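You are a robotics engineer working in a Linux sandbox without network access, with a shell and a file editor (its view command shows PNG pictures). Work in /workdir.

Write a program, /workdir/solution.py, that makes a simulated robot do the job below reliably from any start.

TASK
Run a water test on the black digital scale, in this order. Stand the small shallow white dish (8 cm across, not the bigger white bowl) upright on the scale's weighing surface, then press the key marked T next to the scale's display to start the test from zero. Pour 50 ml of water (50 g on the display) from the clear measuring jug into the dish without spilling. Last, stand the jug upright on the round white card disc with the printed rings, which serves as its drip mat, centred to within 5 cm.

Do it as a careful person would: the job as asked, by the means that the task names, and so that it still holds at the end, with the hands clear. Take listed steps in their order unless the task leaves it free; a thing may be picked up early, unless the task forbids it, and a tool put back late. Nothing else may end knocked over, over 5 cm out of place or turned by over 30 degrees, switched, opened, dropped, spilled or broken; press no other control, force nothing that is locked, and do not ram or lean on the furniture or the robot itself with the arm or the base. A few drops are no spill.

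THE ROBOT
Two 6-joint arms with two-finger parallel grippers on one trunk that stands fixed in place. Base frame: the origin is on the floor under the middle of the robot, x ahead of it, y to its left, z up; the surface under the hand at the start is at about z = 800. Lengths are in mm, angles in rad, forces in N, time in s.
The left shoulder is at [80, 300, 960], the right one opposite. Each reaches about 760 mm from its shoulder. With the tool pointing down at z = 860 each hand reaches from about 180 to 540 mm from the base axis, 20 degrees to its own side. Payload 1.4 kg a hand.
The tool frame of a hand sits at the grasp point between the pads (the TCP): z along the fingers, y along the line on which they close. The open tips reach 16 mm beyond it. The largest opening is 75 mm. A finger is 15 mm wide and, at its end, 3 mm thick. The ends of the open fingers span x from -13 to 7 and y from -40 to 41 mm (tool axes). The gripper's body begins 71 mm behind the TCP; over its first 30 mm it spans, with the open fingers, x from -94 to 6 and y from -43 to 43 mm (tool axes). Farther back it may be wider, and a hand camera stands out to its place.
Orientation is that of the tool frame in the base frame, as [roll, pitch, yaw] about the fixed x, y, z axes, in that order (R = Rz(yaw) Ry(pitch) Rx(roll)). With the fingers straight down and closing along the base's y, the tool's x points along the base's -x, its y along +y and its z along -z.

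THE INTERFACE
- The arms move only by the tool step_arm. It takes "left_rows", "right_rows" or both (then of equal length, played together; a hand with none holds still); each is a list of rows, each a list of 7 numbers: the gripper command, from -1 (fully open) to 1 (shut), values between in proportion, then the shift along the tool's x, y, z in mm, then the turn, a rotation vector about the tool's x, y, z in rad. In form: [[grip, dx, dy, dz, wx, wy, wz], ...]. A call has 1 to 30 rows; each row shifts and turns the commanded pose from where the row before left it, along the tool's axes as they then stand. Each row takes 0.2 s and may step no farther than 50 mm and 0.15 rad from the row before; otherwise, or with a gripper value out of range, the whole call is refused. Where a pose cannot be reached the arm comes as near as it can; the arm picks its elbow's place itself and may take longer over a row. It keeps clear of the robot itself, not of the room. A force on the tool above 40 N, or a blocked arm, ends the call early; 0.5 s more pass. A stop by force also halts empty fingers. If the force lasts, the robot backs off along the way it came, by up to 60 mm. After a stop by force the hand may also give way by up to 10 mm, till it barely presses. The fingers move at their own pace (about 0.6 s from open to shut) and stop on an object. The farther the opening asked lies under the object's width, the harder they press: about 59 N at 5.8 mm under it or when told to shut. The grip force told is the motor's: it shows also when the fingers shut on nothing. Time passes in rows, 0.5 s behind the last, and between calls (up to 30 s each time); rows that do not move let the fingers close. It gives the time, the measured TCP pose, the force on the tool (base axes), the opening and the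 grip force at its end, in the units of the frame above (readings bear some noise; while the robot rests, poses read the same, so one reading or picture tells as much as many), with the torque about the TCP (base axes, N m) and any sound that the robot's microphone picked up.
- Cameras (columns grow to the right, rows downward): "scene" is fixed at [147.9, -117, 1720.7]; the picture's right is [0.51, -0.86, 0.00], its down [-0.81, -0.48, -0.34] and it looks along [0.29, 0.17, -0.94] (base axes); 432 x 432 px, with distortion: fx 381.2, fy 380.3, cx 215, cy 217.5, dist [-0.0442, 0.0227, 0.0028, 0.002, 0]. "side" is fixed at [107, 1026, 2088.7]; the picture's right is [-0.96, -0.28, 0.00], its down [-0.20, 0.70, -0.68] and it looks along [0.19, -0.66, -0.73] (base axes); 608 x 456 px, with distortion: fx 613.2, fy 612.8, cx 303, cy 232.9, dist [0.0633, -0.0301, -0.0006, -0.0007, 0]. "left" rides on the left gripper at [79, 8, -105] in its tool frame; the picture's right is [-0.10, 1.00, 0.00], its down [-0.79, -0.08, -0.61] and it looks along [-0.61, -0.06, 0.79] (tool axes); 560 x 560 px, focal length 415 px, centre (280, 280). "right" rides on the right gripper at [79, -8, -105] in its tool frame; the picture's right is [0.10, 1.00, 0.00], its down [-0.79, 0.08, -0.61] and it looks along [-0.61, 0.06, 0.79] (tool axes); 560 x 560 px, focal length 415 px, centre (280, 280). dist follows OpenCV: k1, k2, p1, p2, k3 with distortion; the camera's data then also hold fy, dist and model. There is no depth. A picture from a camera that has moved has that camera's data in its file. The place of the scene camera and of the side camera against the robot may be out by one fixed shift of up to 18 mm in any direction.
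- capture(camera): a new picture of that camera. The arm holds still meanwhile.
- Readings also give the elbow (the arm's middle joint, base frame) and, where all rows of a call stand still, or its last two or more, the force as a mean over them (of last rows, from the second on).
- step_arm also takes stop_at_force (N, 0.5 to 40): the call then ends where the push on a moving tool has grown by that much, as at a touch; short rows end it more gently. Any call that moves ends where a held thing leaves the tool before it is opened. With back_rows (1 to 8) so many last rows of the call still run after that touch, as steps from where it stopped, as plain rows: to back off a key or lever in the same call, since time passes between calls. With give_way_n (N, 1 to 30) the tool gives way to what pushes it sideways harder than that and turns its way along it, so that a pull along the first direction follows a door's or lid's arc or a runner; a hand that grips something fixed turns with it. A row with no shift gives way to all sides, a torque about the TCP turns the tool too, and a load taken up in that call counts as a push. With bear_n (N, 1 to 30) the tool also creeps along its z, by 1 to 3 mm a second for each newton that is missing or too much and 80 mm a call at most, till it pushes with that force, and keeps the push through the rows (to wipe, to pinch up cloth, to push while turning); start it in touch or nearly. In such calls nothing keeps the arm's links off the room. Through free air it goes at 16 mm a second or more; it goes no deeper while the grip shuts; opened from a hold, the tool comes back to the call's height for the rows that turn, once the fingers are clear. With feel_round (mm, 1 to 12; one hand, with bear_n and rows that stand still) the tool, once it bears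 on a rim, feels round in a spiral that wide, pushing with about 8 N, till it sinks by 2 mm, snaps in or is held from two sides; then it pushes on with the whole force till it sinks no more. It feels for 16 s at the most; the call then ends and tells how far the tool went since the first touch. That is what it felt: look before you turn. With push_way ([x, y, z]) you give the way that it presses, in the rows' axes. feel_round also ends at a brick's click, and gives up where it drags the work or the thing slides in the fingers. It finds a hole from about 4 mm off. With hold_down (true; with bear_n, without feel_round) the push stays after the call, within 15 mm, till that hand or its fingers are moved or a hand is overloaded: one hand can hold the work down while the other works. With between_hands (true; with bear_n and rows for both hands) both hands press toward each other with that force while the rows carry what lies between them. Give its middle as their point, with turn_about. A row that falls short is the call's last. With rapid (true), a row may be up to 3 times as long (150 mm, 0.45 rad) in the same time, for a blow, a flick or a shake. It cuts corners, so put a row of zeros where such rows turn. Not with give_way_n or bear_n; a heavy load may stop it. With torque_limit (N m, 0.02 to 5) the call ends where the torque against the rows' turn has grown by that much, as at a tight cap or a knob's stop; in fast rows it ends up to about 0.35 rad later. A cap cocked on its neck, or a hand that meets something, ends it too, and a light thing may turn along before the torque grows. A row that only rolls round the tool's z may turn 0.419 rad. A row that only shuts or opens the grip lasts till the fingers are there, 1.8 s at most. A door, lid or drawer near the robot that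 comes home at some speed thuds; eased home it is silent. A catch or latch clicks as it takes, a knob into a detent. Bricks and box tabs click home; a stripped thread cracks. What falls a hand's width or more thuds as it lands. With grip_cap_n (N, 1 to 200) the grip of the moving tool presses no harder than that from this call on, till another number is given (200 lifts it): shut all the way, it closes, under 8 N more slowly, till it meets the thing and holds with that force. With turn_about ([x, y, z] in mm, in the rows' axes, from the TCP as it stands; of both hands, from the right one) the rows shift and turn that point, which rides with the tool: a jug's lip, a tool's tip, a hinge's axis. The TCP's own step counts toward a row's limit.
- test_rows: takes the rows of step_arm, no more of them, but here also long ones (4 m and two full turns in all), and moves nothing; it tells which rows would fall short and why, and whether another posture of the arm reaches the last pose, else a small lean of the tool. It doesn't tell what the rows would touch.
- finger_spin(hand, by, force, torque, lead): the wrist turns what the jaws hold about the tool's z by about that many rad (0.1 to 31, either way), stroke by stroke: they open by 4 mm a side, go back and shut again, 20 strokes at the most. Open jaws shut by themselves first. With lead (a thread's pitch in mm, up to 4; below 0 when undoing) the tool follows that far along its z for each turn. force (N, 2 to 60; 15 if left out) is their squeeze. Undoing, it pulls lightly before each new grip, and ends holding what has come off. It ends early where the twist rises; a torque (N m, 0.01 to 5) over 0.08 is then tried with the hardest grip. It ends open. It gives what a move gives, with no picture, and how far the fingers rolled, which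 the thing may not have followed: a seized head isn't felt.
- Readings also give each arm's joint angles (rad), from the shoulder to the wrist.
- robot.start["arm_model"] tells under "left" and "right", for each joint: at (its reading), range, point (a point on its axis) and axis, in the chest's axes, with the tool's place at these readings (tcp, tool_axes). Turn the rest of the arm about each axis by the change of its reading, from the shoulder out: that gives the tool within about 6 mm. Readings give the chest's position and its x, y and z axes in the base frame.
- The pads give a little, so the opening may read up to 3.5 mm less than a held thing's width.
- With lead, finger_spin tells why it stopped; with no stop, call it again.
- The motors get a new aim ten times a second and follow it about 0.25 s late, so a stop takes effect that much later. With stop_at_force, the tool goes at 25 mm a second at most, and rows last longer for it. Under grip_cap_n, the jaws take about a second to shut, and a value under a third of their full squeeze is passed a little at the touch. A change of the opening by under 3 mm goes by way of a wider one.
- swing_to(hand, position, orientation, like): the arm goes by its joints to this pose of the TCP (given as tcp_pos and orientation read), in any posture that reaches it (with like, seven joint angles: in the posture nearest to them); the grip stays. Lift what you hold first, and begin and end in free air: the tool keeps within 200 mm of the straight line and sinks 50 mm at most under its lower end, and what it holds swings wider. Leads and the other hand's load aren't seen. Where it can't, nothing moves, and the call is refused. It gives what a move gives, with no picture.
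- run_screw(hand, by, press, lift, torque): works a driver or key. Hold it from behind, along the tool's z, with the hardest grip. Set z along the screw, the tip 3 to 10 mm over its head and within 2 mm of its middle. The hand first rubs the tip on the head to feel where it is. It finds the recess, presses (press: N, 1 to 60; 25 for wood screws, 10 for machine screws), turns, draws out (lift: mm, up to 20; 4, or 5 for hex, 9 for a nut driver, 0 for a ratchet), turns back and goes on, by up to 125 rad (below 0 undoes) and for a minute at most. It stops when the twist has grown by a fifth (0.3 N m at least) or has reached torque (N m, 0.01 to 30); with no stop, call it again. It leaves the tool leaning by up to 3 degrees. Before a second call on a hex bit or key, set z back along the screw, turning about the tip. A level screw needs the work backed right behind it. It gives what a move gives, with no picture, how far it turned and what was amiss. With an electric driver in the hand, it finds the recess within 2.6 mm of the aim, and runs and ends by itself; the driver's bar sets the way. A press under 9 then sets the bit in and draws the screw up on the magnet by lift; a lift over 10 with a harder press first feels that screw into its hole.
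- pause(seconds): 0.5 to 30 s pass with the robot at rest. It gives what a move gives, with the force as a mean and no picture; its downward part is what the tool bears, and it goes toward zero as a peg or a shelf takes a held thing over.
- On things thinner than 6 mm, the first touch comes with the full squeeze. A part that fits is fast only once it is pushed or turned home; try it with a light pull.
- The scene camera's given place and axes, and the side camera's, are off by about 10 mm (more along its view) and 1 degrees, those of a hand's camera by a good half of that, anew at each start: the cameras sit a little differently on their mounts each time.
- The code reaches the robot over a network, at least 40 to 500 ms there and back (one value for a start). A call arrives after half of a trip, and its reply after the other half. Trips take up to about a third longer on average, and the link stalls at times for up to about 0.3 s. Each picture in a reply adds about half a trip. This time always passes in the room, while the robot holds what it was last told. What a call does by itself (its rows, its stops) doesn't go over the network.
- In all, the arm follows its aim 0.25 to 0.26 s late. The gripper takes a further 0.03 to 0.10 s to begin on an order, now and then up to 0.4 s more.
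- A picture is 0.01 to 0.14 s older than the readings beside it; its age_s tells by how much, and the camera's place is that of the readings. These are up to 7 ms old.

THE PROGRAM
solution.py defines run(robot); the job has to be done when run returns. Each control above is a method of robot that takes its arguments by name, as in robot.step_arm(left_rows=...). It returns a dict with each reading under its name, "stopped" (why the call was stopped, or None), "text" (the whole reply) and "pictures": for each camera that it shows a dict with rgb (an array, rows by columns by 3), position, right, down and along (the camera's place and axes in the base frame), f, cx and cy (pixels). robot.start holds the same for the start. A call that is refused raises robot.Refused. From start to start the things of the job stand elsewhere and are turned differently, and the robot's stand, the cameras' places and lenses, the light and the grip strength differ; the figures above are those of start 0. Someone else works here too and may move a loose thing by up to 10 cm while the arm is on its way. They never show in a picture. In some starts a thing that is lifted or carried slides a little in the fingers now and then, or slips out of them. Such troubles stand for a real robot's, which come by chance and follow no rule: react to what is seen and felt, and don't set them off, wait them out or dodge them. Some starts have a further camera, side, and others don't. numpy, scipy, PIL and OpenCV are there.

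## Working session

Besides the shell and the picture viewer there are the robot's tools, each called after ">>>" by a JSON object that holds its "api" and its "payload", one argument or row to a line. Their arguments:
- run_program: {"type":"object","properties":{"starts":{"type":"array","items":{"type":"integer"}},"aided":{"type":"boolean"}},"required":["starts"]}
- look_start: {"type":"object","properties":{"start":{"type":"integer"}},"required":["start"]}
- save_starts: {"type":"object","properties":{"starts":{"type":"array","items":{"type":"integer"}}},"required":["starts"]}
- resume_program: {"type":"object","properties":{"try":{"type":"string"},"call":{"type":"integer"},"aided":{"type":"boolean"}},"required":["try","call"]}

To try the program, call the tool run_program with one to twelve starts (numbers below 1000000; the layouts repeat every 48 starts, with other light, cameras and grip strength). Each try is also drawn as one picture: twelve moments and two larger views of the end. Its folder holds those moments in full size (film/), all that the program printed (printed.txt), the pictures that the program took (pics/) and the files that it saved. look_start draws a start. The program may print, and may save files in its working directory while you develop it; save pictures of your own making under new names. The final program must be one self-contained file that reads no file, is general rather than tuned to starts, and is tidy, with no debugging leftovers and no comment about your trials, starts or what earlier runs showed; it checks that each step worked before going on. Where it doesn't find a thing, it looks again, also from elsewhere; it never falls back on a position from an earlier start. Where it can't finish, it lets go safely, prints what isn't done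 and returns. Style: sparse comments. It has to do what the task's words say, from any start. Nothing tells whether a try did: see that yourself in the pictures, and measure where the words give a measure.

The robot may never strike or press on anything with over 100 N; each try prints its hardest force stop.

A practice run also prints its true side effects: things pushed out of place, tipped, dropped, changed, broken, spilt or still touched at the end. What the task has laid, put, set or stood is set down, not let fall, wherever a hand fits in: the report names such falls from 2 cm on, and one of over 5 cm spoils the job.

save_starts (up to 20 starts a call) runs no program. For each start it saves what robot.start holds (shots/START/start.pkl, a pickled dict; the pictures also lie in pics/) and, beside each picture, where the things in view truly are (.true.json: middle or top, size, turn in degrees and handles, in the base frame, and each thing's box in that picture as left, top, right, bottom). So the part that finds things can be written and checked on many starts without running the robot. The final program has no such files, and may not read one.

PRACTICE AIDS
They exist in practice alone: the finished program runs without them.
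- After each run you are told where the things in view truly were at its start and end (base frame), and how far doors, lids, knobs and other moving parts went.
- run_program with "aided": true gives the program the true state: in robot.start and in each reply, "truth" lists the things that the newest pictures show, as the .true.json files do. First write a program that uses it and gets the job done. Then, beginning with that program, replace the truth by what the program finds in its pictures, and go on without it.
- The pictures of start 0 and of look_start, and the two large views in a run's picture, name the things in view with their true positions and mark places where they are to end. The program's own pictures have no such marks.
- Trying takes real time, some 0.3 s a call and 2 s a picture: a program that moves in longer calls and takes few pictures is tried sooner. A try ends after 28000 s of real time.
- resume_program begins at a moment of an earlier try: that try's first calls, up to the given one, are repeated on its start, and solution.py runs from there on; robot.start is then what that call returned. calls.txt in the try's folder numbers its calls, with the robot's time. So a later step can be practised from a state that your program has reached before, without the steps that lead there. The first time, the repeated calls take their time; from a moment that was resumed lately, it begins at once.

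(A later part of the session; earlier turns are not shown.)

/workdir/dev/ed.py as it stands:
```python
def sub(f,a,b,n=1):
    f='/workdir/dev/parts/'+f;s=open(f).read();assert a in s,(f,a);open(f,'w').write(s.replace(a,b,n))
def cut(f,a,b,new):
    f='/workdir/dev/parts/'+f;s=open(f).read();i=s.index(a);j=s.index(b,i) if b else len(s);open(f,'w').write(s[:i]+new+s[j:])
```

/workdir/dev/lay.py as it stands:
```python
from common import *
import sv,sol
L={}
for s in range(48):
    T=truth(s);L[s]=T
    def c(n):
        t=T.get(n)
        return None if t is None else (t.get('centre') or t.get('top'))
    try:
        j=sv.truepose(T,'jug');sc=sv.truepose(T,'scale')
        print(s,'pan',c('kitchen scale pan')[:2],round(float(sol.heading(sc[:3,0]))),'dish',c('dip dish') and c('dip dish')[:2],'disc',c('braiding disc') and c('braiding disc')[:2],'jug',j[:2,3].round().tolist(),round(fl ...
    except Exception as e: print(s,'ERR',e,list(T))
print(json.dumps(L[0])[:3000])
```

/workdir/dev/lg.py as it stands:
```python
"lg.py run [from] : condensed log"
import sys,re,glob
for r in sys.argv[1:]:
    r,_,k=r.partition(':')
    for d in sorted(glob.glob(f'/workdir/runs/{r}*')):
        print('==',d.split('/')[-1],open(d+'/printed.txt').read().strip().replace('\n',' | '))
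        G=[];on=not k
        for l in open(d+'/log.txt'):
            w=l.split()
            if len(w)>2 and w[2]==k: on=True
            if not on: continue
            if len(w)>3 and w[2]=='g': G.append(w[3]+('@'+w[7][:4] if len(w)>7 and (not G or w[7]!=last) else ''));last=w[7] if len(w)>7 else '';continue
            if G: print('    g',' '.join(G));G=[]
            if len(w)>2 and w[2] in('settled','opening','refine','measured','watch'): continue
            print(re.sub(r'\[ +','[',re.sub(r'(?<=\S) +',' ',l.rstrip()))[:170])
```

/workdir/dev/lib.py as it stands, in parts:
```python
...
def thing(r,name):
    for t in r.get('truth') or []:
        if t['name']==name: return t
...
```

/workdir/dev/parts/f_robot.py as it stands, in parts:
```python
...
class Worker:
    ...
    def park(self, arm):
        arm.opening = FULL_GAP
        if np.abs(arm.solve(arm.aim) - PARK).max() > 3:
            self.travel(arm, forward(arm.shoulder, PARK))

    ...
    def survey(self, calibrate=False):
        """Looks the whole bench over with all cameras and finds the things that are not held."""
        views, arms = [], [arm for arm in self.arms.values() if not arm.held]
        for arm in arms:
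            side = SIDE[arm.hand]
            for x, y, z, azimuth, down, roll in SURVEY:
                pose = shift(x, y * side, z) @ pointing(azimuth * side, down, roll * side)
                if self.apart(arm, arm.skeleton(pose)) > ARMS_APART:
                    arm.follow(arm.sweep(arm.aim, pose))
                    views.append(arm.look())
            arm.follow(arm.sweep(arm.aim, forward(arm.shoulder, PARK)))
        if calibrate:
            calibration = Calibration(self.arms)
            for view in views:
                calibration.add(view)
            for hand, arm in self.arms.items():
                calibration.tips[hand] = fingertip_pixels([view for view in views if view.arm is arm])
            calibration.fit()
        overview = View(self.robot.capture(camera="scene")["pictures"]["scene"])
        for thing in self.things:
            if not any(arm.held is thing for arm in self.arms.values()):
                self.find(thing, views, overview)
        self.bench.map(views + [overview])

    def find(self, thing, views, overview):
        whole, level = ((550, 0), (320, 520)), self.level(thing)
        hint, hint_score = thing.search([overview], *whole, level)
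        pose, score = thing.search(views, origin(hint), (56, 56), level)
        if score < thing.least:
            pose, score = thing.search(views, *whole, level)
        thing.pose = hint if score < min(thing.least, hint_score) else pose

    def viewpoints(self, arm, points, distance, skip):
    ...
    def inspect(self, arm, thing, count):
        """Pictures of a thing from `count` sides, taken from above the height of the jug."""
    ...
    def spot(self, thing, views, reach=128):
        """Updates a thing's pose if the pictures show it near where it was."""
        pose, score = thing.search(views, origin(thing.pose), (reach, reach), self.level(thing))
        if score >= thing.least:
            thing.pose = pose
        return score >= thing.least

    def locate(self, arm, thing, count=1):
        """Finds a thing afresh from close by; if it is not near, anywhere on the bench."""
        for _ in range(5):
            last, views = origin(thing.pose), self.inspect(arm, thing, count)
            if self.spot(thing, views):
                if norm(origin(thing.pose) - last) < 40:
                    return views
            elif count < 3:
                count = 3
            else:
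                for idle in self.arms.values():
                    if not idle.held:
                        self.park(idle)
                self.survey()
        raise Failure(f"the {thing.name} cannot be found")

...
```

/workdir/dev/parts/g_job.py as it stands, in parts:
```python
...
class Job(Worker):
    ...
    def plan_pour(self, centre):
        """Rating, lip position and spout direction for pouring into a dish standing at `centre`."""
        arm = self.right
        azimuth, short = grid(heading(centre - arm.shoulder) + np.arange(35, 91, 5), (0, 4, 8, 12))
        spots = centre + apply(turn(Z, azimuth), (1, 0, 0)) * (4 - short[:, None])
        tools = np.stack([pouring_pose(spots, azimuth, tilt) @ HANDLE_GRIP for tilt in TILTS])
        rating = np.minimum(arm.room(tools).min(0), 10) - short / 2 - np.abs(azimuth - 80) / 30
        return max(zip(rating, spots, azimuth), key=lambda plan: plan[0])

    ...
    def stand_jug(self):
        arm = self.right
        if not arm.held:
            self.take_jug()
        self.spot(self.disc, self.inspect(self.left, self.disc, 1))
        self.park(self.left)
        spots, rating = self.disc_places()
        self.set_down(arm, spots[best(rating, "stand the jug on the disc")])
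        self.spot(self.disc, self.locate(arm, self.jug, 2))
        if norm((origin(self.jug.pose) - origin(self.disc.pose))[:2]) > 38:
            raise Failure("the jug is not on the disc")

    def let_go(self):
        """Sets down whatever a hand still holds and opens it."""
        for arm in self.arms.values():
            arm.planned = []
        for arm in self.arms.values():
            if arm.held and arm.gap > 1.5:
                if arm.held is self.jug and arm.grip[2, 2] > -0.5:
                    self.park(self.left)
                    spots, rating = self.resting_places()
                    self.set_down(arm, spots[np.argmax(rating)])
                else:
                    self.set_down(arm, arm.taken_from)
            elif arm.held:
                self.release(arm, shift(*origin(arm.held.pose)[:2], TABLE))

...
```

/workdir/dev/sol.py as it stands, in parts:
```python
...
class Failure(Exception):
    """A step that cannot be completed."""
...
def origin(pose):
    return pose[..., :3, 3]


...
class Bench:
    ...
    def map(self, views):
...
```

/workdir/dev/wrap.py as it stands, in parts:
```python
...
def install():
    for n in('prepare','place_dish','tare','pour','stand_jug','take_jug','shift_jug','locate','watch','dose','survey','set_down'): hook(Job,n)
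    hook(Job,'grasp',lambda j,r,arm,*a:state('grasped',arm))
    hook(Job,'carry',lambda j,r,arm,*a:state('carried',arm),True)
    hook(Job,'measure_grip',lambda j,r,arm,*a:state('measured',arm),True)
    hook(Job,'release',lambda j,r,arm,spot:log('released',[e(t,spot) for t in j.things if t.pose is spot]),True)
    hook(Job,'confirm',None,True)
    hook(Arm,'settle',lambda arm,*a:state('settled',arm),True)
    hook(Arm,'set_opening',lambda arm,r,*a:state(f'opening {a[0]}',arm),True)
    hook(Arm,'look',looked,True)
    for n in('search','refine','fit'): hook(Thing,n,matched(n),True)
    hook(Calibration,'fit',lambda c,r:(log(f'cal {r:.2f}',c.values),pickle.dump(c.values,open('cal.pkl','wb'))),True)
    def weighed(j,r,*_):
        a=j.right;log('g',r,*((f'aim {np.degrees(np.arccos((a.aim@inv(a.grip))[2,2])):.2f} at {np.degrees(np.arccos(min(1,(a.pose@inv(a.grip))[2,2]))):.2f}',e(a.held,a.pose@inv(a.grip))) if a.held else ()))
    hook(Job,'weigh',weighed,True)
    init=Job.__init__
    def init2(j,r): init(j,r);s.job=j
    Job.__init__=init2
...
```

View /workdir/dev/m.png

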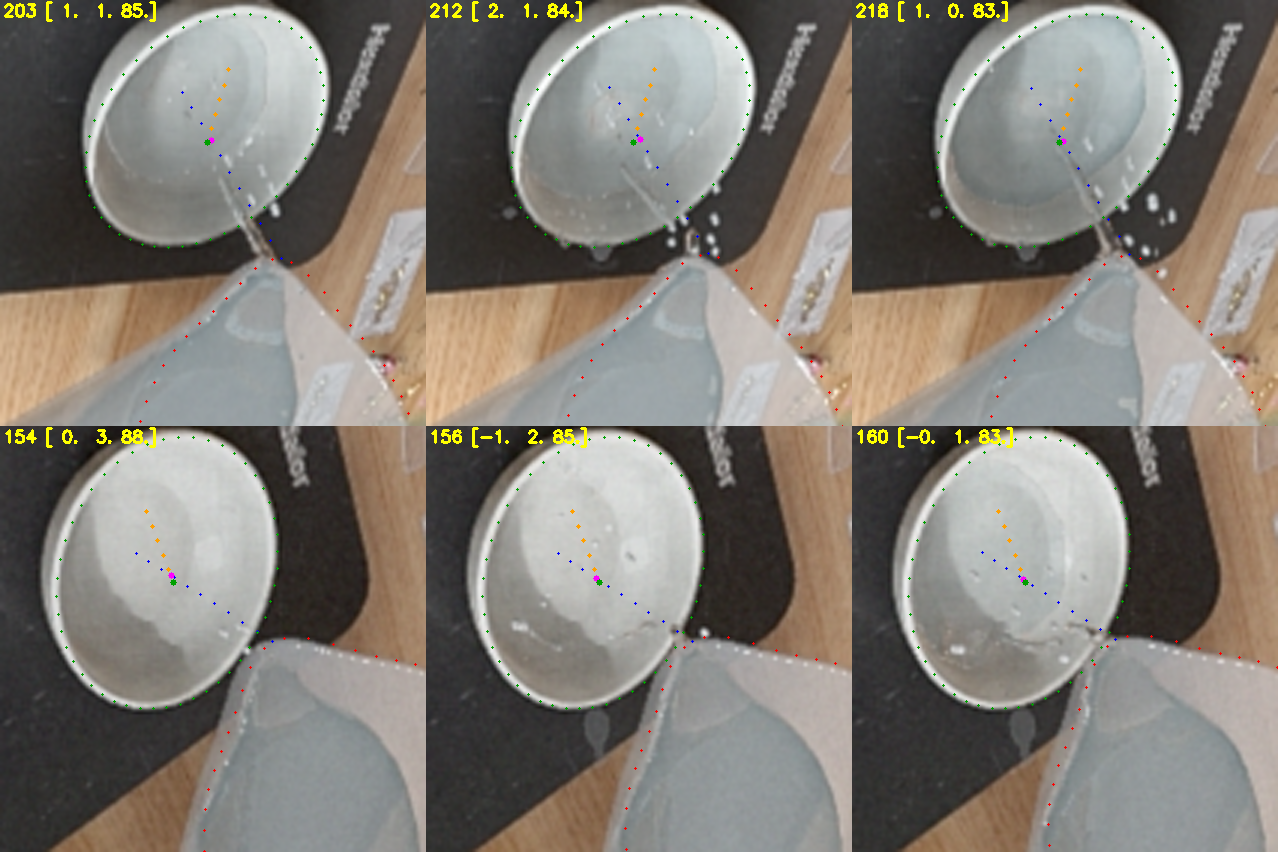

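```bash
cd /workdir/dev; python - <<'E'
from ed import *
f='g_job.py'
sub(f,"np.arange(35, 91, 5), (0, 4, 8, 12))","np.arange(35, 91, 5), range(0, 17, 4))")
sub(f,"(4 - short[:, None])","(9 - short[:, None])")
cut(f,"        self.spot(self.disc, self.locate(arm, self.jug, 2))","    def let_go(self):",'''        views = self.locate(arm, self.jug, 2)
        if not self.glimpse_disc(views) and not self.glimpse_disc(self.inspect(arm, self.jug, 4)):
            self.survey()
        if norm((origin(self.jug.pose) - origin(self.disc.pose))[:2]) > 40:
            raise Failure("the jug is not on the disc")

    def glimpse_disc(self, views):
        pose, score = max(map(self.disc.glimpse, views), key=lambda match: match[1])
        if score > 0.42 and norm(origin(pose) - origin(self.disc.pose)) > 25:
            self.disc.pose = pose
        return score > 0.42

''')
f='f_robot.py'
sub(f,'''        views, arms = [], [arm for arm in self.arms.values() if not arm.held]
        for arm in arms:
''','''        views, arms = [], [arm for arm in self.arms.values() if not arm.held]
        for arm in arms if not calibrate else ():
            self.park(arm)
        for arm in arms:
''')
sub(f,'''                for idle in self.arms.values():
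                    if not idle.held:
                        self.park(idle)
                self.survey()''','''                self.survey()''')
sub(f,'''        thing.pose = hint if score < min(thing.least, hint_score) else pose
''','''        if thing.pose is None or max(score, hint_score) >= thing.least:
            thing.pose = hint if score < min(thing.least, hint_score) else pose
''')
E
sh build.sh; sed -i "s/    for n in('search','refine','fit'): hook/    hook(Disc,'glimpse',lambda t,r,*a:log('glimpse',f'{r[1]:.2f}',e(t,r[0])),True)\n&/" wrap.py; cat mock.py | head -60; python lay.py 2>/dev/null | head -50
```

```text
"ideal robot + perfect vision: checks planning on all layouts"
import sys,time,traceback,numpy as np,sol,sv
from sol import *
from common import truth,load
np.set_printoptions(suppress=True,precision=1,linewidth=170)
class Mock:
    class Refused(Exception): pass
    def __init__(s,n,moves={}):
        s.start=load(n);s.r=dict(s.start);s.T=truth(n);s.job=None;s.t=0;s.worst={};s.calls=0;s.pics=0;s.tag=''
        s.P={k:sv.truepose(s.T,k) for k in('dish','disc','scale','jug')}
        for k,d in moves.items(): s.P[k]=shift(*d)@s.P[k]
        s.cmd={}
        for h in SIDE:
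            P=shift(*s.r[h+'_tcp_pos']);P[:3,:3]=Rotation.from_euler('xyz',s.r[h+'_orientation']).as_matrix();s.cmd[h]=P
        s.grams=0;s.shifts=0
    def note(s,k,v):
        if v<s.worst.get(k,(1e9,))[0]: s.worst[k]=(round(float(v)),s.tag)
    def step_arm(s,left_rows=None,right_rows=None,**kw):
        h='left' if left_rows else 'right';arm=s.job.arms[h];ps=[];s.calls+=1
        for r in left_rows or right_rows:
            assert norm(r[1:4])<=50 and norm(r[4:])<=.15
            s.cmd[h]=s.cmd[h]@twist(np.r_[r[1:4],np.degrees(r[4:])]);ps.append(s.cmd[h]);s.t+=.2
        s.t+=.9;ps=np.array(ps);s.note('room',arm.room(ps).min());s.note('aim',arm.room(arm.aim))
        c,rad=arm.spheres(ps);s.note('table',(c[...,2]-800-rad).min())
        s.note('arms',s.job.apart(arm,arm.skeleton(ps)).min())
        for n,t in s.T.items():
            if n in('spray bottle','bead bowl','gift box lid','steel bench block'):
                l=apply(inv(shift(*t['centre'][:2],800)@turn(Z,t['yaw'])),c)
                o=norm(l[...,:2],axis=-1)-60 if n=='bead bowl' else prism(*np.moveaxis(np.abs(l[...,:2])-np.array(t['size'][:2])/2,-1,0))
                s.note('clutter',(prism(o,c[...,2]-t['foot_top_z'][1])-rad).min())
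        for t in s.job.things:
            if t.pose is None: continue
            if arm.held is t:
                s.P[t.name]=arm.aim@inv(arm.grip)
                for u in s.job.things:
                    if u is not t and u.name!='disc' and s.tag!='set_down' and t.name=='jug': s.note('jug',u.distance(apply(ps@inv(arm.grip),t.hull())).min())
            elif s.tag not in('grasp','release','tare') and t.name!='disc': s.note('things',(t.distance(c)-rad).min())
        P=s.cmd[h];s.r=dict(s.r);s.r.update({h+'_tcp_pos':P[:3,3],h+'_orientation':Rotation.from_matrix(P[:3,:3]).as_euler('xyz'),h+'_finger_gap':max(arm.opening,10 if arm.held else 0),'stopped':None,'clock':s.t,'text':'click'})
        if s.tag=='dose': s.grams+=10
        return s.r
    def capture(s,camera):
        s.pics+=1;return {'pictures':{camera:s.start['pictures'][camera]}}
sol.SOFTNESS*=0;sol.FLEX*=0;sol.FRICTION*=0;sol.BACKLASH*=0
M=None
def tagged(name):
    f=getattr(Job,name)
    def g(self,*a,**k):
        old=M.tag;M.tag=name;M.shifts+=name=='shift_jug'
        try: return f(self,*a,**k)
        finally: M.tag=old
    setattr(Job,name,g)
for n in('prepare','travel','grasp','release','tare','pour','carry','set_down','dose','shift_jug'): tagged(n)
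def standing(t):
    P=M.P[t.name];return shift(*P[:2,3],818 if t.name=='dish' and P[2,3]>812 else 800)@turn(Z,heading(P[:3,0]))
Thing.search=lambda t,*a:(standing(t),.9)
Thing.refine=lambda t,v,p,*a:(p,.9)
Thing.fit=lambda t,v,p,*a:(p,.9)
Scale.read=lambda *a:min(M.grams,50)
Calibration.add=Calibration.fit=lambda *a:0;sol.fingertip_pixels=lambda v:0
def fakebare(view,pts):
0 pan [658.0, 40.0] 0 dish [378.0, 207.0] disc [618.0, -185.0] jug [432.0, -203.0] -68
1 pan [658.0, 90.0] 0 dish [405.0, 281.0] disc [719.0, -103.0] jug [471.0, -234.0] 59
2 pan [608.0, 90.0] 0 dish [471.0, 299.0] disc [582.0, -212.0] jug [372.0, -93.0] 126
3 pan [608.0, 40.0] 0 dish [462.0, 248.0] disc [496.0, -250.0] jug [358.0, -117.0] -98
4 pan [658.0, 40.0] 0 dish [442.0, 139.0] disc [622.0, -121.0] jug [421.0, -127.0] 113
5 pan [608.0, 140.0] 0 dish [414.0, 382.0] disc [543.0, -207.0] jug [372.0, -135.0] -2
6 pan [658.0, 40.0] 0 dish [427.0, 280.0] disc [721.0, -276.0] jug [545.0, -345.0] -19
7 pan [708.0, -10.0] 0 dish [519.0, 234.0] disc [755.0, -266.0] jug [514.0, -218.0] 159
8 pan [608.0, 90.0] 0 dish [460.0, 309.0] disc [614.0, -281.0] jug [485.0, -159.0] -88
9 pan [608.0, 90.0] 0 dish [396.0, 162.0] disc [563.0, -108.0] jug [423.0, -296.0] -50
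10 pan [658.0, 40.0] 0 dish [456.0, 262.0] disc [698.0, -135.0] jug [521.0, -351.0] -118
11 pan [608.0, 90.0] 0 dish [388.0, 248.0] disc [644.0, -118.0] jug [446.0, -152.0] -136
12 pan [658.0, 40.0] 0 dish [459.0, 302.0] disc [713.0, -109.0] jug [469.0, -258.0] -8
13 pan [708.0, 90.0] 0 dish [464.0, 293.0] disc [705.0, -295.0] jug [577.0, -208.0] 82
14 pan [658.0, 40.0] 0 dish [437.0, 245.0] disc [675.0, -121.0] jug [486.0, -201.0] 102
15 pan [658.0, 140.0] 0 dish [445.0, 392.0] disc [649.0, -150.0] jug [412.0, -196.0] 52
16 pan [658.0, 140.0] 0 dish [521.0, 403.0] disc [661.0, -62.0] jug [500.0, -151.0] -89
17 pan [658.0, -60.0] 0 dish [448.0, 141.0] disc [631.0, -233.0] jug [485.0, -260.0] 6
18 pan [708.0, -10.0] 0 dish [448.0, 159.0] disc [617.0, -164.0] jug [447.0, -249.0] 75
19 pan [608.0, 40.0] 0 dish [487.0, 257.0] disc [632.0, -150.0] jug [362.0, -258.0] 168
20 pan [658.0, 40.0] 0 dish [505.0, 267.0] disc [662.0, -238.0] jug [430.0, -348.0] 80
21 pan [658.0, 40.0] 0 dish [388.0, 196.0] disc [692.0, -218.0] jug [487.0, -293.0] -21
22 pan [708.0, 90.0] 0 dish [518.0, 328.0] disc [715.0, -250.0] jug [447.0, -229.0] 58
23 pan [708.0, 190.0] 0 dish [477.0, 258.0] disc [689.0, -67.0] jug [494.0, -197.0] -90
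24 pan [658.0, 40.0] 0 dish [479.0, 224.0] disc [700.0, -144.0] jug [386.0, -173.0] 147
25 pan [658.0, 90.0] 0 dish [477.0, 291.0] disc [644.0, -197.0] jug [427.0, -298.0] -27
26 pan [658.0, 40.0] 0 dish [381.0, 201.0] disc [624.0, -144.0] jug [440.0, -172.0] 46
27 pan [558.0, 90.0] 0 dish [382.0, 256.0] disc [569.0, -202.0] jug [301.0, -148.0] -68
28 pan [658.0, 40.0] 0 dish [392.0, 215.0] disc [688.0, -152.0] jug [410.0, -259.0] 93
29 pan [658.0, 40.0] 0 dish [433.0, 126.0] disc [664.0, -215.0] jug [397.0, -295.0] -112
30 pan [608.0, 90.0] 0 dish [424.0, 242.0] disc [650.0, -165.0] jug [372.0, -117.0] -54
31 pan [658.0, 90.0] 0 dish [504.0, 344.0] disc [691.0, -223.0] jug [491.0, -102.0] -103
32 pan [658.0, 40.0] 0 dish [407.0, 242.0] disc [607.0, -180.0] jug [475.0, -324.0] -156
33 pan [608.0, 140.0] 0 dish [490.0, 344.0] disc [530.0, -214.0] jug [374.0, -79.0] -62
34 pan [658.0, 40.0] 0 dish [459.0, 309.0] disc [595.0, -328.0] jug [398.0, -169.0] 32
35 pan [658.0, 40.0] 0 dish [438.0, 282.0] disc [588.0, -258.0] jug [484.0, -281.0] 117
36 pan [608.0, 40.0] 0 dish [455.0, 292.0] disc [658.0, -218.0] jug [473.0, -168.0] -93
37 pan [658.0, 90.0] 0 dish [405.0, 198.0] disc [629.0, -62.0] jug [581.0, -279.0] 118
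38 pan [658.0, 90.0] 0 dish [527.0, 301.0] disc [723.0, -172.0] jug [513.0, -190.0] 56
39 pan [758.0, 140.0] 0 dish [476.0, 328.0] disc [777.0, -80.0] jug [506.0, -186.0] -167
40 pan [608.0, 40.0] 0 dish [397.0, 88.0] disc [616.0, -232.0] jug [382.0, -187.0] 132
41 pan [608.0, 90.0] 0 dish [385.0, 265.0] disc [640.0, -197.0] jug [499.0, -167.0] 88
42 pan [608.0, 140.0] 0 dish [364.0, 234.0] disc [589.0, -197.0] jug [484.0, -181.0] 78
43 pan [608.0, 90.0] 0 dish [495.0, 268.0] disc [546.0, -165.0] jug [372.0, -173.0] -171
44 pan [658.0, 40.0] 0 dish [471.0, 298.0] disc [664.0, -262.0] jug [534.0, -201.0] -173
45 pan [608.0, 140.0] 0 dish [423.0, 290.0] disc [561.0, -131.0] jug [361.0, -133.0] -157
46 pan [658.0, -60.0] 0 dish [451.0, 176.0] disc [681.0, -254.0] jug [387.0, -228.0] 24
47 pan [708.0, -10.0] 0 dish [539.0, 182.0] disc [725.0, -261.0] jug [439.0, -238.0] -158
{"dip dish": {"name": "dip dish", "centre": [378.0, 207.0, 815.0], "size": [85.0, 83.0, 30.0], "yaw": 29.0, "tilt": 0, "foot_top_z": [800.0, 830.0], "box": [0, 49, 163, 259]}, "kitchen scale pan": {"name": "kitchen scale pan", "top": [658.0, 40.0, 818.0], "size": [146.0, 140.0], "yaw": -90.0}, "kitchen scale tare button": {"name": "kitchen scale tare button", "centre": [554.0, -15.0, 819.0], "handles": [[554.0, -15.0, 821.0]], "moves": "slides", "axis": [0.0, 0.0, -1.0], "now": -0.0, "shut_open": [0.0, 2.0]}, "measuring jug": {"name": "measuring jug", "centre": [438.0, -217.0, 872.0], "size": [173.0, 120.0, 145.0], "yaw": -68.0, "tilt": 0, "foot_top_z": [800.0, 945.0], "handles": [[468.0, -291.0, 880.0]]}, "braiding disc": {"name": "braiding disc", "centre": [618.0, -185.0, 801.0], "size": [93.0, 93.0, 2.0], "yaw": 141.0, "tilt": 0, "foot_top_z": [800.0, 802.0]}, "spray bottle": {"name": "spray bottle",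 "centre": [405.0, 525.0, 935.0], "size": [111.0, 58.0, 270.0], "yaw": -180.0, "tilt": 0, "foot_top_z": [800.0, 1070.0]}, "gift box lid": {"name": "gift box lid", "centre": [645.0, 255.0, 824.0], "size": [82.0, 82.0, 15.0], "yaw": -86.0, "tilt": 0, "foot_top_z": [816.0, 831.0], "box": [188, 441, 296, 515]}, "gift box": {"name": "gift box", "centre": [645.0, 255.0, 815.0], "size": [76.0, 76.0, 30.0], "yaw": -86.0, "tilt": 0, "foot_top_z": [800.0, 830.0], "box": [189, 424, 285, 448]}, "sponge": {"name": "sponge", "centre": [515.0, 525.0, 816.0], "corners": [[551.0, 485.0, 803.0], [538.0, 574.0, 803.0], [479.0, 565.0, 817.0], [492.0, 476.0, 829.0]], "top_z": 832.0}, "spray bottle trigger": {"name": "spray bottle trigger", "centre": [442.0, 525.0, 1025.0], "handles": [[449.0, 525.0, 1020.0]], "moves": "turns", "axis": [0.0, 1.0, 0.0], "pivot": [438.0, 525.0, 1048.0], "now": -0.0, "shut_open": [0.0, 20.0]}, "silver bangle": {"name": "silver bangle", "centre": [645.0, 430.0, 804.0], "size": [66.0, 66.0, 8.0], "yaw": -90.0, "tilt": 0, "foot_top_z": [800.0, 808.0], "box": [410, 431, 433, 469]}, "steel bench block": {"name": "steel bench block", "centre": [645.0, -570.0, 810.0], "size": [64.0, 64.0, 20.0], "yaw": -85.0, "tilt": 0, "foot_top_z": [800.0, 820.0]}, "eye pin": {"name": "eye pin", "centre": [793.0, -204.0, 801.0], "size": [34.0, 8.0, 1.0], "yaw": -87.0, "tilt": 0, "foot_top_z": [800.0, 802.0]}, "bead bowl": {"name": "bead bowl", "centre": [795.0, -410.0, 826.0], "size": [120.0, 117.0, 51.0], "yaw": -90.0, "tilt": 0, "foot_top_z": [800.0, 851.0]}, "resin pendant": {"name": "resin pendant", "centre": [713.0, 373.0, 803.0], "size": [39.0, 32.0, 5.0], "yaw": -30.0, "tilt": 0, "foot_top_z": [800.0, 805.0]}, "eye pin bag": {"name": "eye pin bag", "centre": [818.0, -208.0, 801.0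], "size": [58.0, 63.0, 2.0], "yaw": -90.0, "tilt": 0, "foot_top_z": [800.0, 802.0]}}
```

>>> {"api": "run_program", "payload": {
  "starts": [23,39,27,13,33,40],
  "aided": true
}}

```text
start 23: the simulator could not run this start; take another

start 39: the simulator could not run this start; take another

start 27: the program ran to its end; ended at 391 s after 233 calls; force stops 0; side effects: none; picture: runs/024_start27/film.png
truly, at the start (base frame, mm): dip dish middle [382.0, 256.0, 815.0], turned -41.0 degrees; kitchen scale pan top [558.0, 90.0, 818.0], turned -90.0 degrees; kitchen scale tare button middle [454.0, 35.0, 819.0], slid to -0.0 (shut 0.0, open 2.0); measuring jug middle [307.0, -162.0, 872.0], turned -68.0 degrees; braiding disc middle [569.0, -202.0, 801.0], turned 146.0 degrees; gift box lid middle [545.0, 305.0, 824.0], turned -86.0 degrees; gift box middle [545.0, 305.0, 815.0], turned -86.0 degrees; silver bangle middle [545.0, 480.0, 804.0], turned -90.0 degrees; copper wire reel middle [640.0, 335.0, 810.0], turned -90.0 degrees; resin pendant middle [613.0, 423.0, 803.0], turned -30.0 degrees; kitchen scale middle [540.0, 90.0, 809.0], turned -90.0 degrees; steel bench block middle [545.0, -520.0, 810.0], turned -85.0 degrees; sponge middle [415.0, 575.0, 816.0]; spray bottle middle [305.0, 575.0, 935.0], turned -180.0 degrees; silver ring middle [615.0, 480.0, 803.0], turned -90.0 degrees; bead bowl middle [695.0, -360.0, 826.0], turned -90.0 degrees
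truly, at the end (base frame, mm): dip dish middle [557.0, 91.0, 833.0], turned -61.0 degrees; kitchen scale pan top [558.0, 90.0, 818.0], turned -90.0 degrees; kitchen scale tare button middle [454.0, 35.0, 819.0], slid to -0.0 (shut 0.0, open 2.0); measuring jug middle [559.0, -209.0, 874.0], turned -139.0 degrees; braiding disc middle [569.0, -202.0, 801.0], turned 146.0 degrees; spray bottle middle [305.0, 575.0, 935.0], turned -180.0 degrees; gift box lid middle [545.0, 305.0, 824.0], turned -86.0 degrees; sponge middle [415.0, 575.0, 816.0]
truly, parts that move: kitchen scale tare button slides from 0 (shut) to 2 (open) mm: -0 at the start, -0 to 0.8 on the way, -0 at the end; eye pin bag zip turns from 0 (shut) to 80 (open) degrees: -0 at the start, -0 to -0 on the way, -0 at the end; green bag zip turns from 0 (shut) to 80 (open) degrees: -0 at the start, -0 to -0 on the way, -0 at the end; tweezer leg turns from 0 (shut) to 8 (open) degrees: -0 at the start, -0 to -0 on the way, -0 at the end; dark bracelet last link turns from 0 (shut) to 100 (open) degrees: -0 at the start, -0 to -0 on the way, -0 at the end; head pin bag zip turns from 0 (shut) to 80 (open) degrees: -0 at the start, -0 to -0 on the way, -0 at the end; amber bracelet first link turns from 0 (shut) to 100 (open) degrees: -0 at the start, -0 to -0 on the way, -0 at the end; earring hook turns from 0 (shut) to 80 (open) degrees: 0 at the start, 0 to 0 on the way, 0 at the end
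the display shows 50 g
done

start 13: the program ran to its end; ended at 460 s after 268 calls; force stops 0; side effects: jug is still touched; picture: runs/024_start13/film.png
truly, at the start (base frame, mm): dip dish middle [464.0, 293.0, 815.0], turned 136.0 degrees; kitchen scale pan top [708.0, 90.0, 818.0], turned -90.0 degrees; kitchen scale tare button middle [604.0, 35.0, 819.0], slid to -0.0 (shut 0.0, open 2.0); measuring jug middle [579.0, -193.0, 872.0], turned 82.0 degrees; braiding disc middle [705.0, -295.0, 801.0], turned -120.0 degrees; spray bottle middle [455.0, 575.0, 935.0], turned -180.0 degrees; spray bottle trigger middle [492.0, 575.0, 1025.0], turned to -0.0 degrees (shut 0.0, open 20.0); sponge middle [565.0, 575.0, 816.0]; steel bench block middle [695.0, -520.0, 810.0], turned -85.0 degrees; chasing hammer middle [423.0, -747.0, 812.0], turned 88.0 degrees; order card middle [535.0, -685.0, 800.0], turned -87.0 degrees; copper blank middle [765.0, -525.0, 801.0], turned -90.0 degrees; rubber stamp middle [690.0, -630.0, 839.0], turned -10.0 degrees; silver bangle middle [695.0, 480.0, 804.0], turned -90.0 degrees
truly, at the end (base frame, mm): dip dish middle [705.0, 85.0, 833.0], turned 129.0 degrees; kitchen scale pan top [708.0, 90.0, 818.0], turned -90.0 degrees; kitchen scale tare button middle [604.0, 35.0, 819.0], slid to -0.0 (shut 0.0, open 2.0); measuring jug middle [669.0, -120.0, 879.0], turned -86.0 degrees; braiding disc middle [705.0, -295.0, 801.0], turned -120.0 degrees; eye pin middle [839.0, -144.0, 801.0], turned -90.0 degrees; eye pin middle [841.0, -148.0, 801.0], turned -88.0 degrees; eye pin middle [844.0, -159.0, 801.0], turned -90.0 degrees; eye pin middle [843.0, -154.0, 801.0], turned -87.0 degrees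; eye pin bag middle [868.0, -158.0, 801.0], turned -90.0 degrees; crimp bead packet middle [845.0, -96.0, 802.0], turned -90.0 degrees; eye pin bag zip middle [888.0, -160.0, 801.0], turned to -0.0 degrees (shut 0.0, open 80.0); bead bowl middle [845.0, -360.0, 826.0], turned -90.0 degrees; toggle bar middle [881.0, -101.0, 802.0], turned -90.0 degrees; cord hank middle [907.0, -149.0, 807.0], turned -90.0 degrees; dark bracelet last link middle [895.0, -117.0, 802.0], turned to -0.0 degrees (shut 0.0, open 100.0)
truly, parts that move: kitchen scale tare button slides from 0 (shut) to 2 (open) mm: -0 at the start, -0 to 1.5 on the way, -0 at the end; spray bottle trigger turns from 0 (shut) to 20 (open) degrees: -0 at the start, -0 to -0 on the way, -0 at the end; tweezer leg turns from 0 (shut) to 8 (open) degrees: -0 at the start, -0 to -0 on the way, -0 at the end; amber bracelet second link turns from 0 (shut) to 100 (open) degrees: -0 at the start, -0 to -0 on the way, -0 at the end; head pin bag zip turns from 0 (shut) to 80 (open) degrees: -0 at the start, -0 to -0 on the way, -0 at the end; eye pin bag zip turns from 0 (shut) to 80 (open) degrees: -0 at the start, -0 to -0 on the way, -0 at the end; dark bracelet last link turns from 0 (shut) to 100 (open) degrees: -0 at the start, -0 to -0 on the way, -0 at the end; earring hook turns from 0 (shut) to 80 (open) degrees: 0 at the start, 0 to 0 on the way, 0 at the end
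the left arm was stopped: stopped in row 19 (left hand): the held thing left the tool; the commanded pose is now the measured one
the left arm was stopped: stopped in row 12 (left hand): the held thing left the tool; the commanded pose is now the measured one
the right arm was stopped: stopped in row 27 (right hand): the arm was blocked; the commanded pose is now the measured one
the right arm was stopped: stopped in row 15 (right hand): the arm was blocked; the commanded pose is now the measured one
the right arm was stopped: stopped in row 7 (right hand): the arm was blocked; the commanded pose is now the measured one
the right arm was stopped: stopped in row 7 (right hand): the arm was blocked; the commanded pose is now the measured one
the right arm was stopped: stopped in row 7 (right hand): the arm was blocked; the commanded pose is now the measured one
the right arm was stopped: stopped in row 7 (right hand): the arm was blocked; the commanded pose is now the measured one
the right arm was stopped: stopped in row 7 (right hand): the arm was blocked; the commanded pose is now the measured one
the right arm was stopped: stopped in row 7 (right hand): the arm was blocked; the commanded pose is now the measured one
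the right arm was stopped: stopped in row 6 (right hand): the arm was blocked; the commanded pose is now the measured one
the right arm was stopped: stopped in row 6 (right hand): the arm was blocked; the commanded pose is now the measured one
the right arm was stopped: stopped in row 6 (right hand): the arm was blocked; the commanded pose is now the measured one
the display shows 0 g
not done: pouring 50 g, standing the jug on its mat

start 33: the program ran to its end; ended at 456 s after 265 calls; force stops 0; side effects: none; picture: runs/024_start33/film.png
truly, at the start (base frame, mm): dip dish middle [490.0, 344.0, 815.0], turned -10.0 degrees; kitchen scale pan top [608.0, 140.0, 818.0], turned -90.0 degrees; kitchen scale tare button middle [504.0, 85.0, 819.0], slid to -0.0 (shut 0.0, open 2.0); measuring jug middle [381.0, -92.0, 872.0], turned -62.0 degrees; braiding disc middle [530.0, -214.0, 801.0], turned -3.0 degrees; spray bottle middle [355.0, 625.0, 935.0], turned -180.0 degrees; spray bottle trigger middle [392.0, 625.0, 1025.0], turned to -0.0 degrees (shut 0.0, open 20.0); steel bench block middle [595.0, -470.0, 810.0], turned -85.0 degrees; sponge middle [465.0, 625.0, 816.0]; copper blank middle [665.0, -475.0, 801.0], turned -90.0 degrees; rubber stamp middle [590.0, -580.0, 839.0], turned -10.0 degrees; order card middle [435.0, -635.0, 800.0], turned -87.0 degrees; leather tag middle [712.0, -424.0, 801.0], turned -96.0 degrees; bead bowl middle [745.0, -310.0, 826.0], turned -90.0 degrees; chasing hammer middle [323.0, -697.0, 812.0], turned 88.0 degrees; silver bangle middle [595.0, 530.0, 804.0], turned -90.0 degrees
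truly, at the end (base frame, mm): dip dish middle [609.0, 141.0, 833.0], turned -32.0 degrees; kitchen scale pan top [608.0, 140.0, 818.0], turned -90.0 degrees; kitchen scale tare button middle [504.0, 85.0, 819.0], slid to -0.0 (shut 0.0, open 2.0); measuring jug middle [514.0, -224.0, 874.0], turned -140.0 degrees; braiding disc middle [530.0, -214.0, 801.0], turned -3.0 degrees; spray bottle trigger middle [392.0, 625.0, 1025.0], turned to -0.0 degrees (shut 0.0, open 20.0); spray bottle middle [355.0, 625.0, 935.0], turned -180.0 degrees
truly, parts that move: kitchen scale tare button slides from 0 (shut) to 2 (open) mm: -0 at the start, -0 to 2 on the way, -0 at the end; spray bottle trigger turns from 0 (shut) to 20 (open) degrees: -0 at the start, -0 to -0 on the way, -0 at the end; tweezer leg turns from 0 (shut) to 8 (open) degrees: -0 at the start, -0 to -0 on the way, -0 at the end; green bag zip turns from 0 (shut) to 80 (open) degrees: -0 at the start, -0 to -0 on the way, -0 at the end; eye pin bag zip turns from 0 (shut) to 80 (open) degrees: -0 at the start, -0 to -0 on the way, -0 at the end; head pin bag zip turns from 0 (shut) to 80 (open) degrees: -0 at the start, -0 to -0 on the way, -0 at the end; amber bracelet first link turns from 0 (shut) to 100 (open) degrees: -0 at the start, -0 to -0 on the way, -0 at the end; dark bracelet last link turns from 0 (shut) to 100 (open) degrees: -0 at the start, -0 to -0 on the way, -0 at the end
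the dish is no longer where it was put
the display shows 51 g
done

start 40: the simulator could not run this start; take another
```

```bash
cd /workdir/dev; ls ../runs | tail -7; python lg.py 024_start13:place_dish | cut -c1-190 | grep -v "^==" | head -90
```

```text
023_start5
024_start13
024_start23
024_start27
024_start33
024_start39
024_start40
  67.4 #50 place_dish
  67.4 #50 locate left dish
  96.2 #53 search dish 0.74 err [-1.9 -0.3 0. ] tilt 0/0
  96.2 #53 grasp left dish left
 113.3 #67 grasped off [-1.5 0.6 -1.3] [0.2 0.3 0.3] gap 10.9 held err [1.6 -0.2 -2.5] tilt 0/2 [799.0, 833.0]
 117.5 #68 STOPPED stopped in row 19 (left hand): the held thing left the tool; the commanded pose is now the measured one
 117.5 #68 FAIL the left arm was stopped: stopped in row 19 (left hand): the held thing left the tool; the commanded pose is now the measured one
 121.9 #70 released ['err [116.5 -137.9 0. ] tilt 0/0']
 121.9 #70 place_dish
 121.9 #70 locate left dish
 124.9 #73 search dish 0.30 err [215.1 -242. 0. ] tilt 0/0
 139.5 #82 search dish 0.85 err [-0.8 -0.9 0. ] tilt 0/0
 153.6 #91 search dish 0.74 err [-1.8 0.4 0. ] tilt 0/0
 153.6 #91 grasp left dish left
 171.9 #106 grasped off [0.2 0.3 -1. ] [0. -0. 0.] gap 11.1 held err [-1.3 1.1 -2. ] tilt 0/2 [799.0, 832.0]
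 175.1 #107 STOPPED stopped in row 12 (left hand): the held thing left the tool; the commanded pose is now the measured one
 175.1 #107 FAIL the left arm was stopped: stopped in row 12 (left hand): the held thing left the tool; the commanded pose is now the measured one
 179.4 #109 released ['err [78.5 -121.9 -2. ] tilt 0/5']
 179.4 #109 place_dish
 179.4 #109 locate left dish
 182.3 #112 search dish 0.59 err [-2.2 0.1 -2. ] tilt 0/5
 186.5 #115 search dish 0.50 err [1.5 -6.9 -2. ] tilt 0/5
 199.3 #124 search dish 0.62 err [-1.9 0.8 -2. ] tilt 0/5
 199.3 #124 grasp left dish left
 222.5 #139 grasped off [2.3 -1.1 3.5] [0.1 -0.3 -0.1] gap 6.6 held err [-3.6 2.7 -3.3] tilt 0/12 [797.0, 847.0]
 227.3 #140 carried off [1.7 -0.9 4.1] [-0.3 -0.4 0.2] gap 6.6 held err [-0.3 4. -4.5] tilt 12/23 [834.0, 896.0]
 228.5 #142 fit dish 0.70 err [-1.5 0.9 -0.5] tilt 23/24
 228.5 #142 set_down left
 230.9 #143 carried off [-1.8 -0. -7.7] [0.5 1.2 0.3] gap 6.6 held err [-2.3 0.5 -1.5] tilt 19/20 [814.0, 881.0]
 236.5 #148 MOVED dip dish [702.0, 90.0, 841.0] 129.0 -> [706.0, 85.0, 833.0] 129.0 0
 241.0 #149 released ['err [-6.6 7.4 8. ] tilt 20/0']
 241.0 #149 locate left dish
 243.6 #152 search dish 0.71 err [-3. 0.9 0. ] tilt 0/0
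 243.6 #152 tare
 247.2 #155 search scale 0.90 err [-3. -0.4 0. ]
 259.9 #165 TEXT heard: click
 265.9 #169 search scale 0.90 err [-3.7 -0.4 -0.2]
    g 0 0
 265.9 #171 pour
 265.9 #171 take_jug
 272.8 #172 locate right jug
 284.9 #178 search jug 0.55 err [-0.6 0.6 0.5] tilt 0/0 yaw 0
 284.9 #178 shift_jug
 284.9 #178 grasp right jug left
 311.9 #196 grasped off [2.3 -1.2 1.5] [-0.4 -0.3 -0.1] gap 4.8 held err [0. -4.1 1.4] tilt 1/1 yaw -5 [800.0, 947.0]
 311.9 #196 set_down right
 320.0 #198 carried off [-0.6 0.5 4.5] [0.3 0. 0.2] gap 4.8 held err [-6. -5.2 0.7] tilt 0/3 yaw -5 [813.0, 967.0]
 329.1 #203 released ['err [-5.6 -7. 0.5] tilt 0/0 yaw -5']
 329.1 #203 locate right jug
 340.6 #209 search jug 0.50 err [-1.9 0.5 0.5] tilt 0/0 yaw 1
 340.6 #209 shift_jug
 340.6 #209 grasp right jug left
 369.9 #228 grasped off [-0.4 -2. -1.5] [-0.6 -0.1 0.3] gap 4.5 held err [-2. -5.8 -1.4] tilt 1/1 yaw -2 [799.0, 947.0]
 369.9 #228 set_down right
 375.9 #229 carried off [-2.1 0. 4.4] [0.2 0. 0.3] gap 4.5 held err [-6.4 -4.8 -0.3] tilt 0/3 yaw -2 [816.0, 967.0]
 380.5 #233 MOVED measuring jug [577.0, -164.0, 874.0] -31.0 -> [578.0, -162.0, 872.0] -31.0 0
 385.1 #234 released ['err [-5.7 -6.1 0.5] tilt 0/0 yaw -2']
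 385.1 #234 locate right jug
 396.9 #240 search jug 0.50 err [-0.7 1.1 0.5] tilt 0/0 yaw -0
 396.9 #240 grasp right jug left
 424.2 #257 grasped off [0.7 1.4 4.5] [1. 0.3 -0.1] gap 9.9 held err [1.1 4.8 4.2] tilt 1/2 yaw -5 [799.0, 949.0]
 430.8 #258 STOPPED stopped in row 27 (right hand): the arm was blocked; the commanded pose is now the measured one
 430.8 #258 FAIL the right arm was stopped: stopped in row 27 (right hand): the arm was blocked; the commanded pose is now the measured one
 430.8 #258 set_down right
 435.2 #259 STOPPED stopped in row 15 (right hand): the arm was blocked; the commanded pose is now the measured one
 435.2 #259 FAIL the right arm was stopped: stopped in row 15 (right hand): the arm was blocked; the commanded pose is now the measured one
 435.2 #259 set_down right
 438.0 #260 STOPPED stopped in row 7 (right hand): the arm was blocked; the commanded pose is now the measured one
 438.0 #260 FAIL the right arm was stopped: stopped in row 7 (right hand): the arm was blocked; the commanded pose is now the measured one
 438.0 #260 set_down right
 440.7 #261 STOPPED stopped in row 7 (right hand): the arm was blocked; the commanded pose is now the measured one
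 440.7 #261 FAIL the right arm was stopped: stopped in row 7 (right hand): the arm was blocked; the commanded pose is now the measured one
 440.7 #261 set_down right
 443.4 #262 STOPPED stopped in row 7 (right hand): the arm was blocked; the commanded pose is now the measured one
 443.4 #262 FAIL the right arm was stopped: stopped in row 7 (right hand): the arm was blocked; the commanded pose is now the measured one
 443.4 #262 set_down right
 446.2 #263 STOPPED stopped in row 7 (right hand): the arm was blocked; the commanded pose is now the measured one
 446.2 #263 FAIL the right arm was stopped: stopped in row 7 (right hand): the arm was blocked; the commanded pose is now the measured one
 446.2 #263 set_down right
 448.9 #264 STOPPED stopped in row 7 (right hand): the arm was blocked; the commanded pose is now the measured one
 448.9 #264 FAIL the right arm was stopped: stopped in row 7 (right hand): the arm was blocked; the commanded pose is now the measured one
 448.9 #264 set_down right
 451.6 #265 STOPPED stopped in row 7 (right hand): the arm was blocked; the commanded pose is now the measured one
 451.6 #265 FAIL the right arm was stopped: stopped in row 7 (right hand): the arm was blocked; the commanded pose is now the measured one
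 451.6 #265 set_down right
 454.2 #266 STOPPED stopped in row 6 (right hand): the arm was blocked; the commanded pose is now the measured one
 454.2 #266 FAIL the right arm was stopped: stopped in row 6 (right hand): the arm was blocked; the commanded pose is now the measured one
 454.2 #266 set_down right
 457.1 #267 STOPPED stopped in row 6 (right hand): the arm was blocked; the commanded pose is now the measured one
 457.1 #267 FAIL the right arm was stopped: stopped in row 6 (right hand): the arm was blocked; the commanded pose is now the measured one
```

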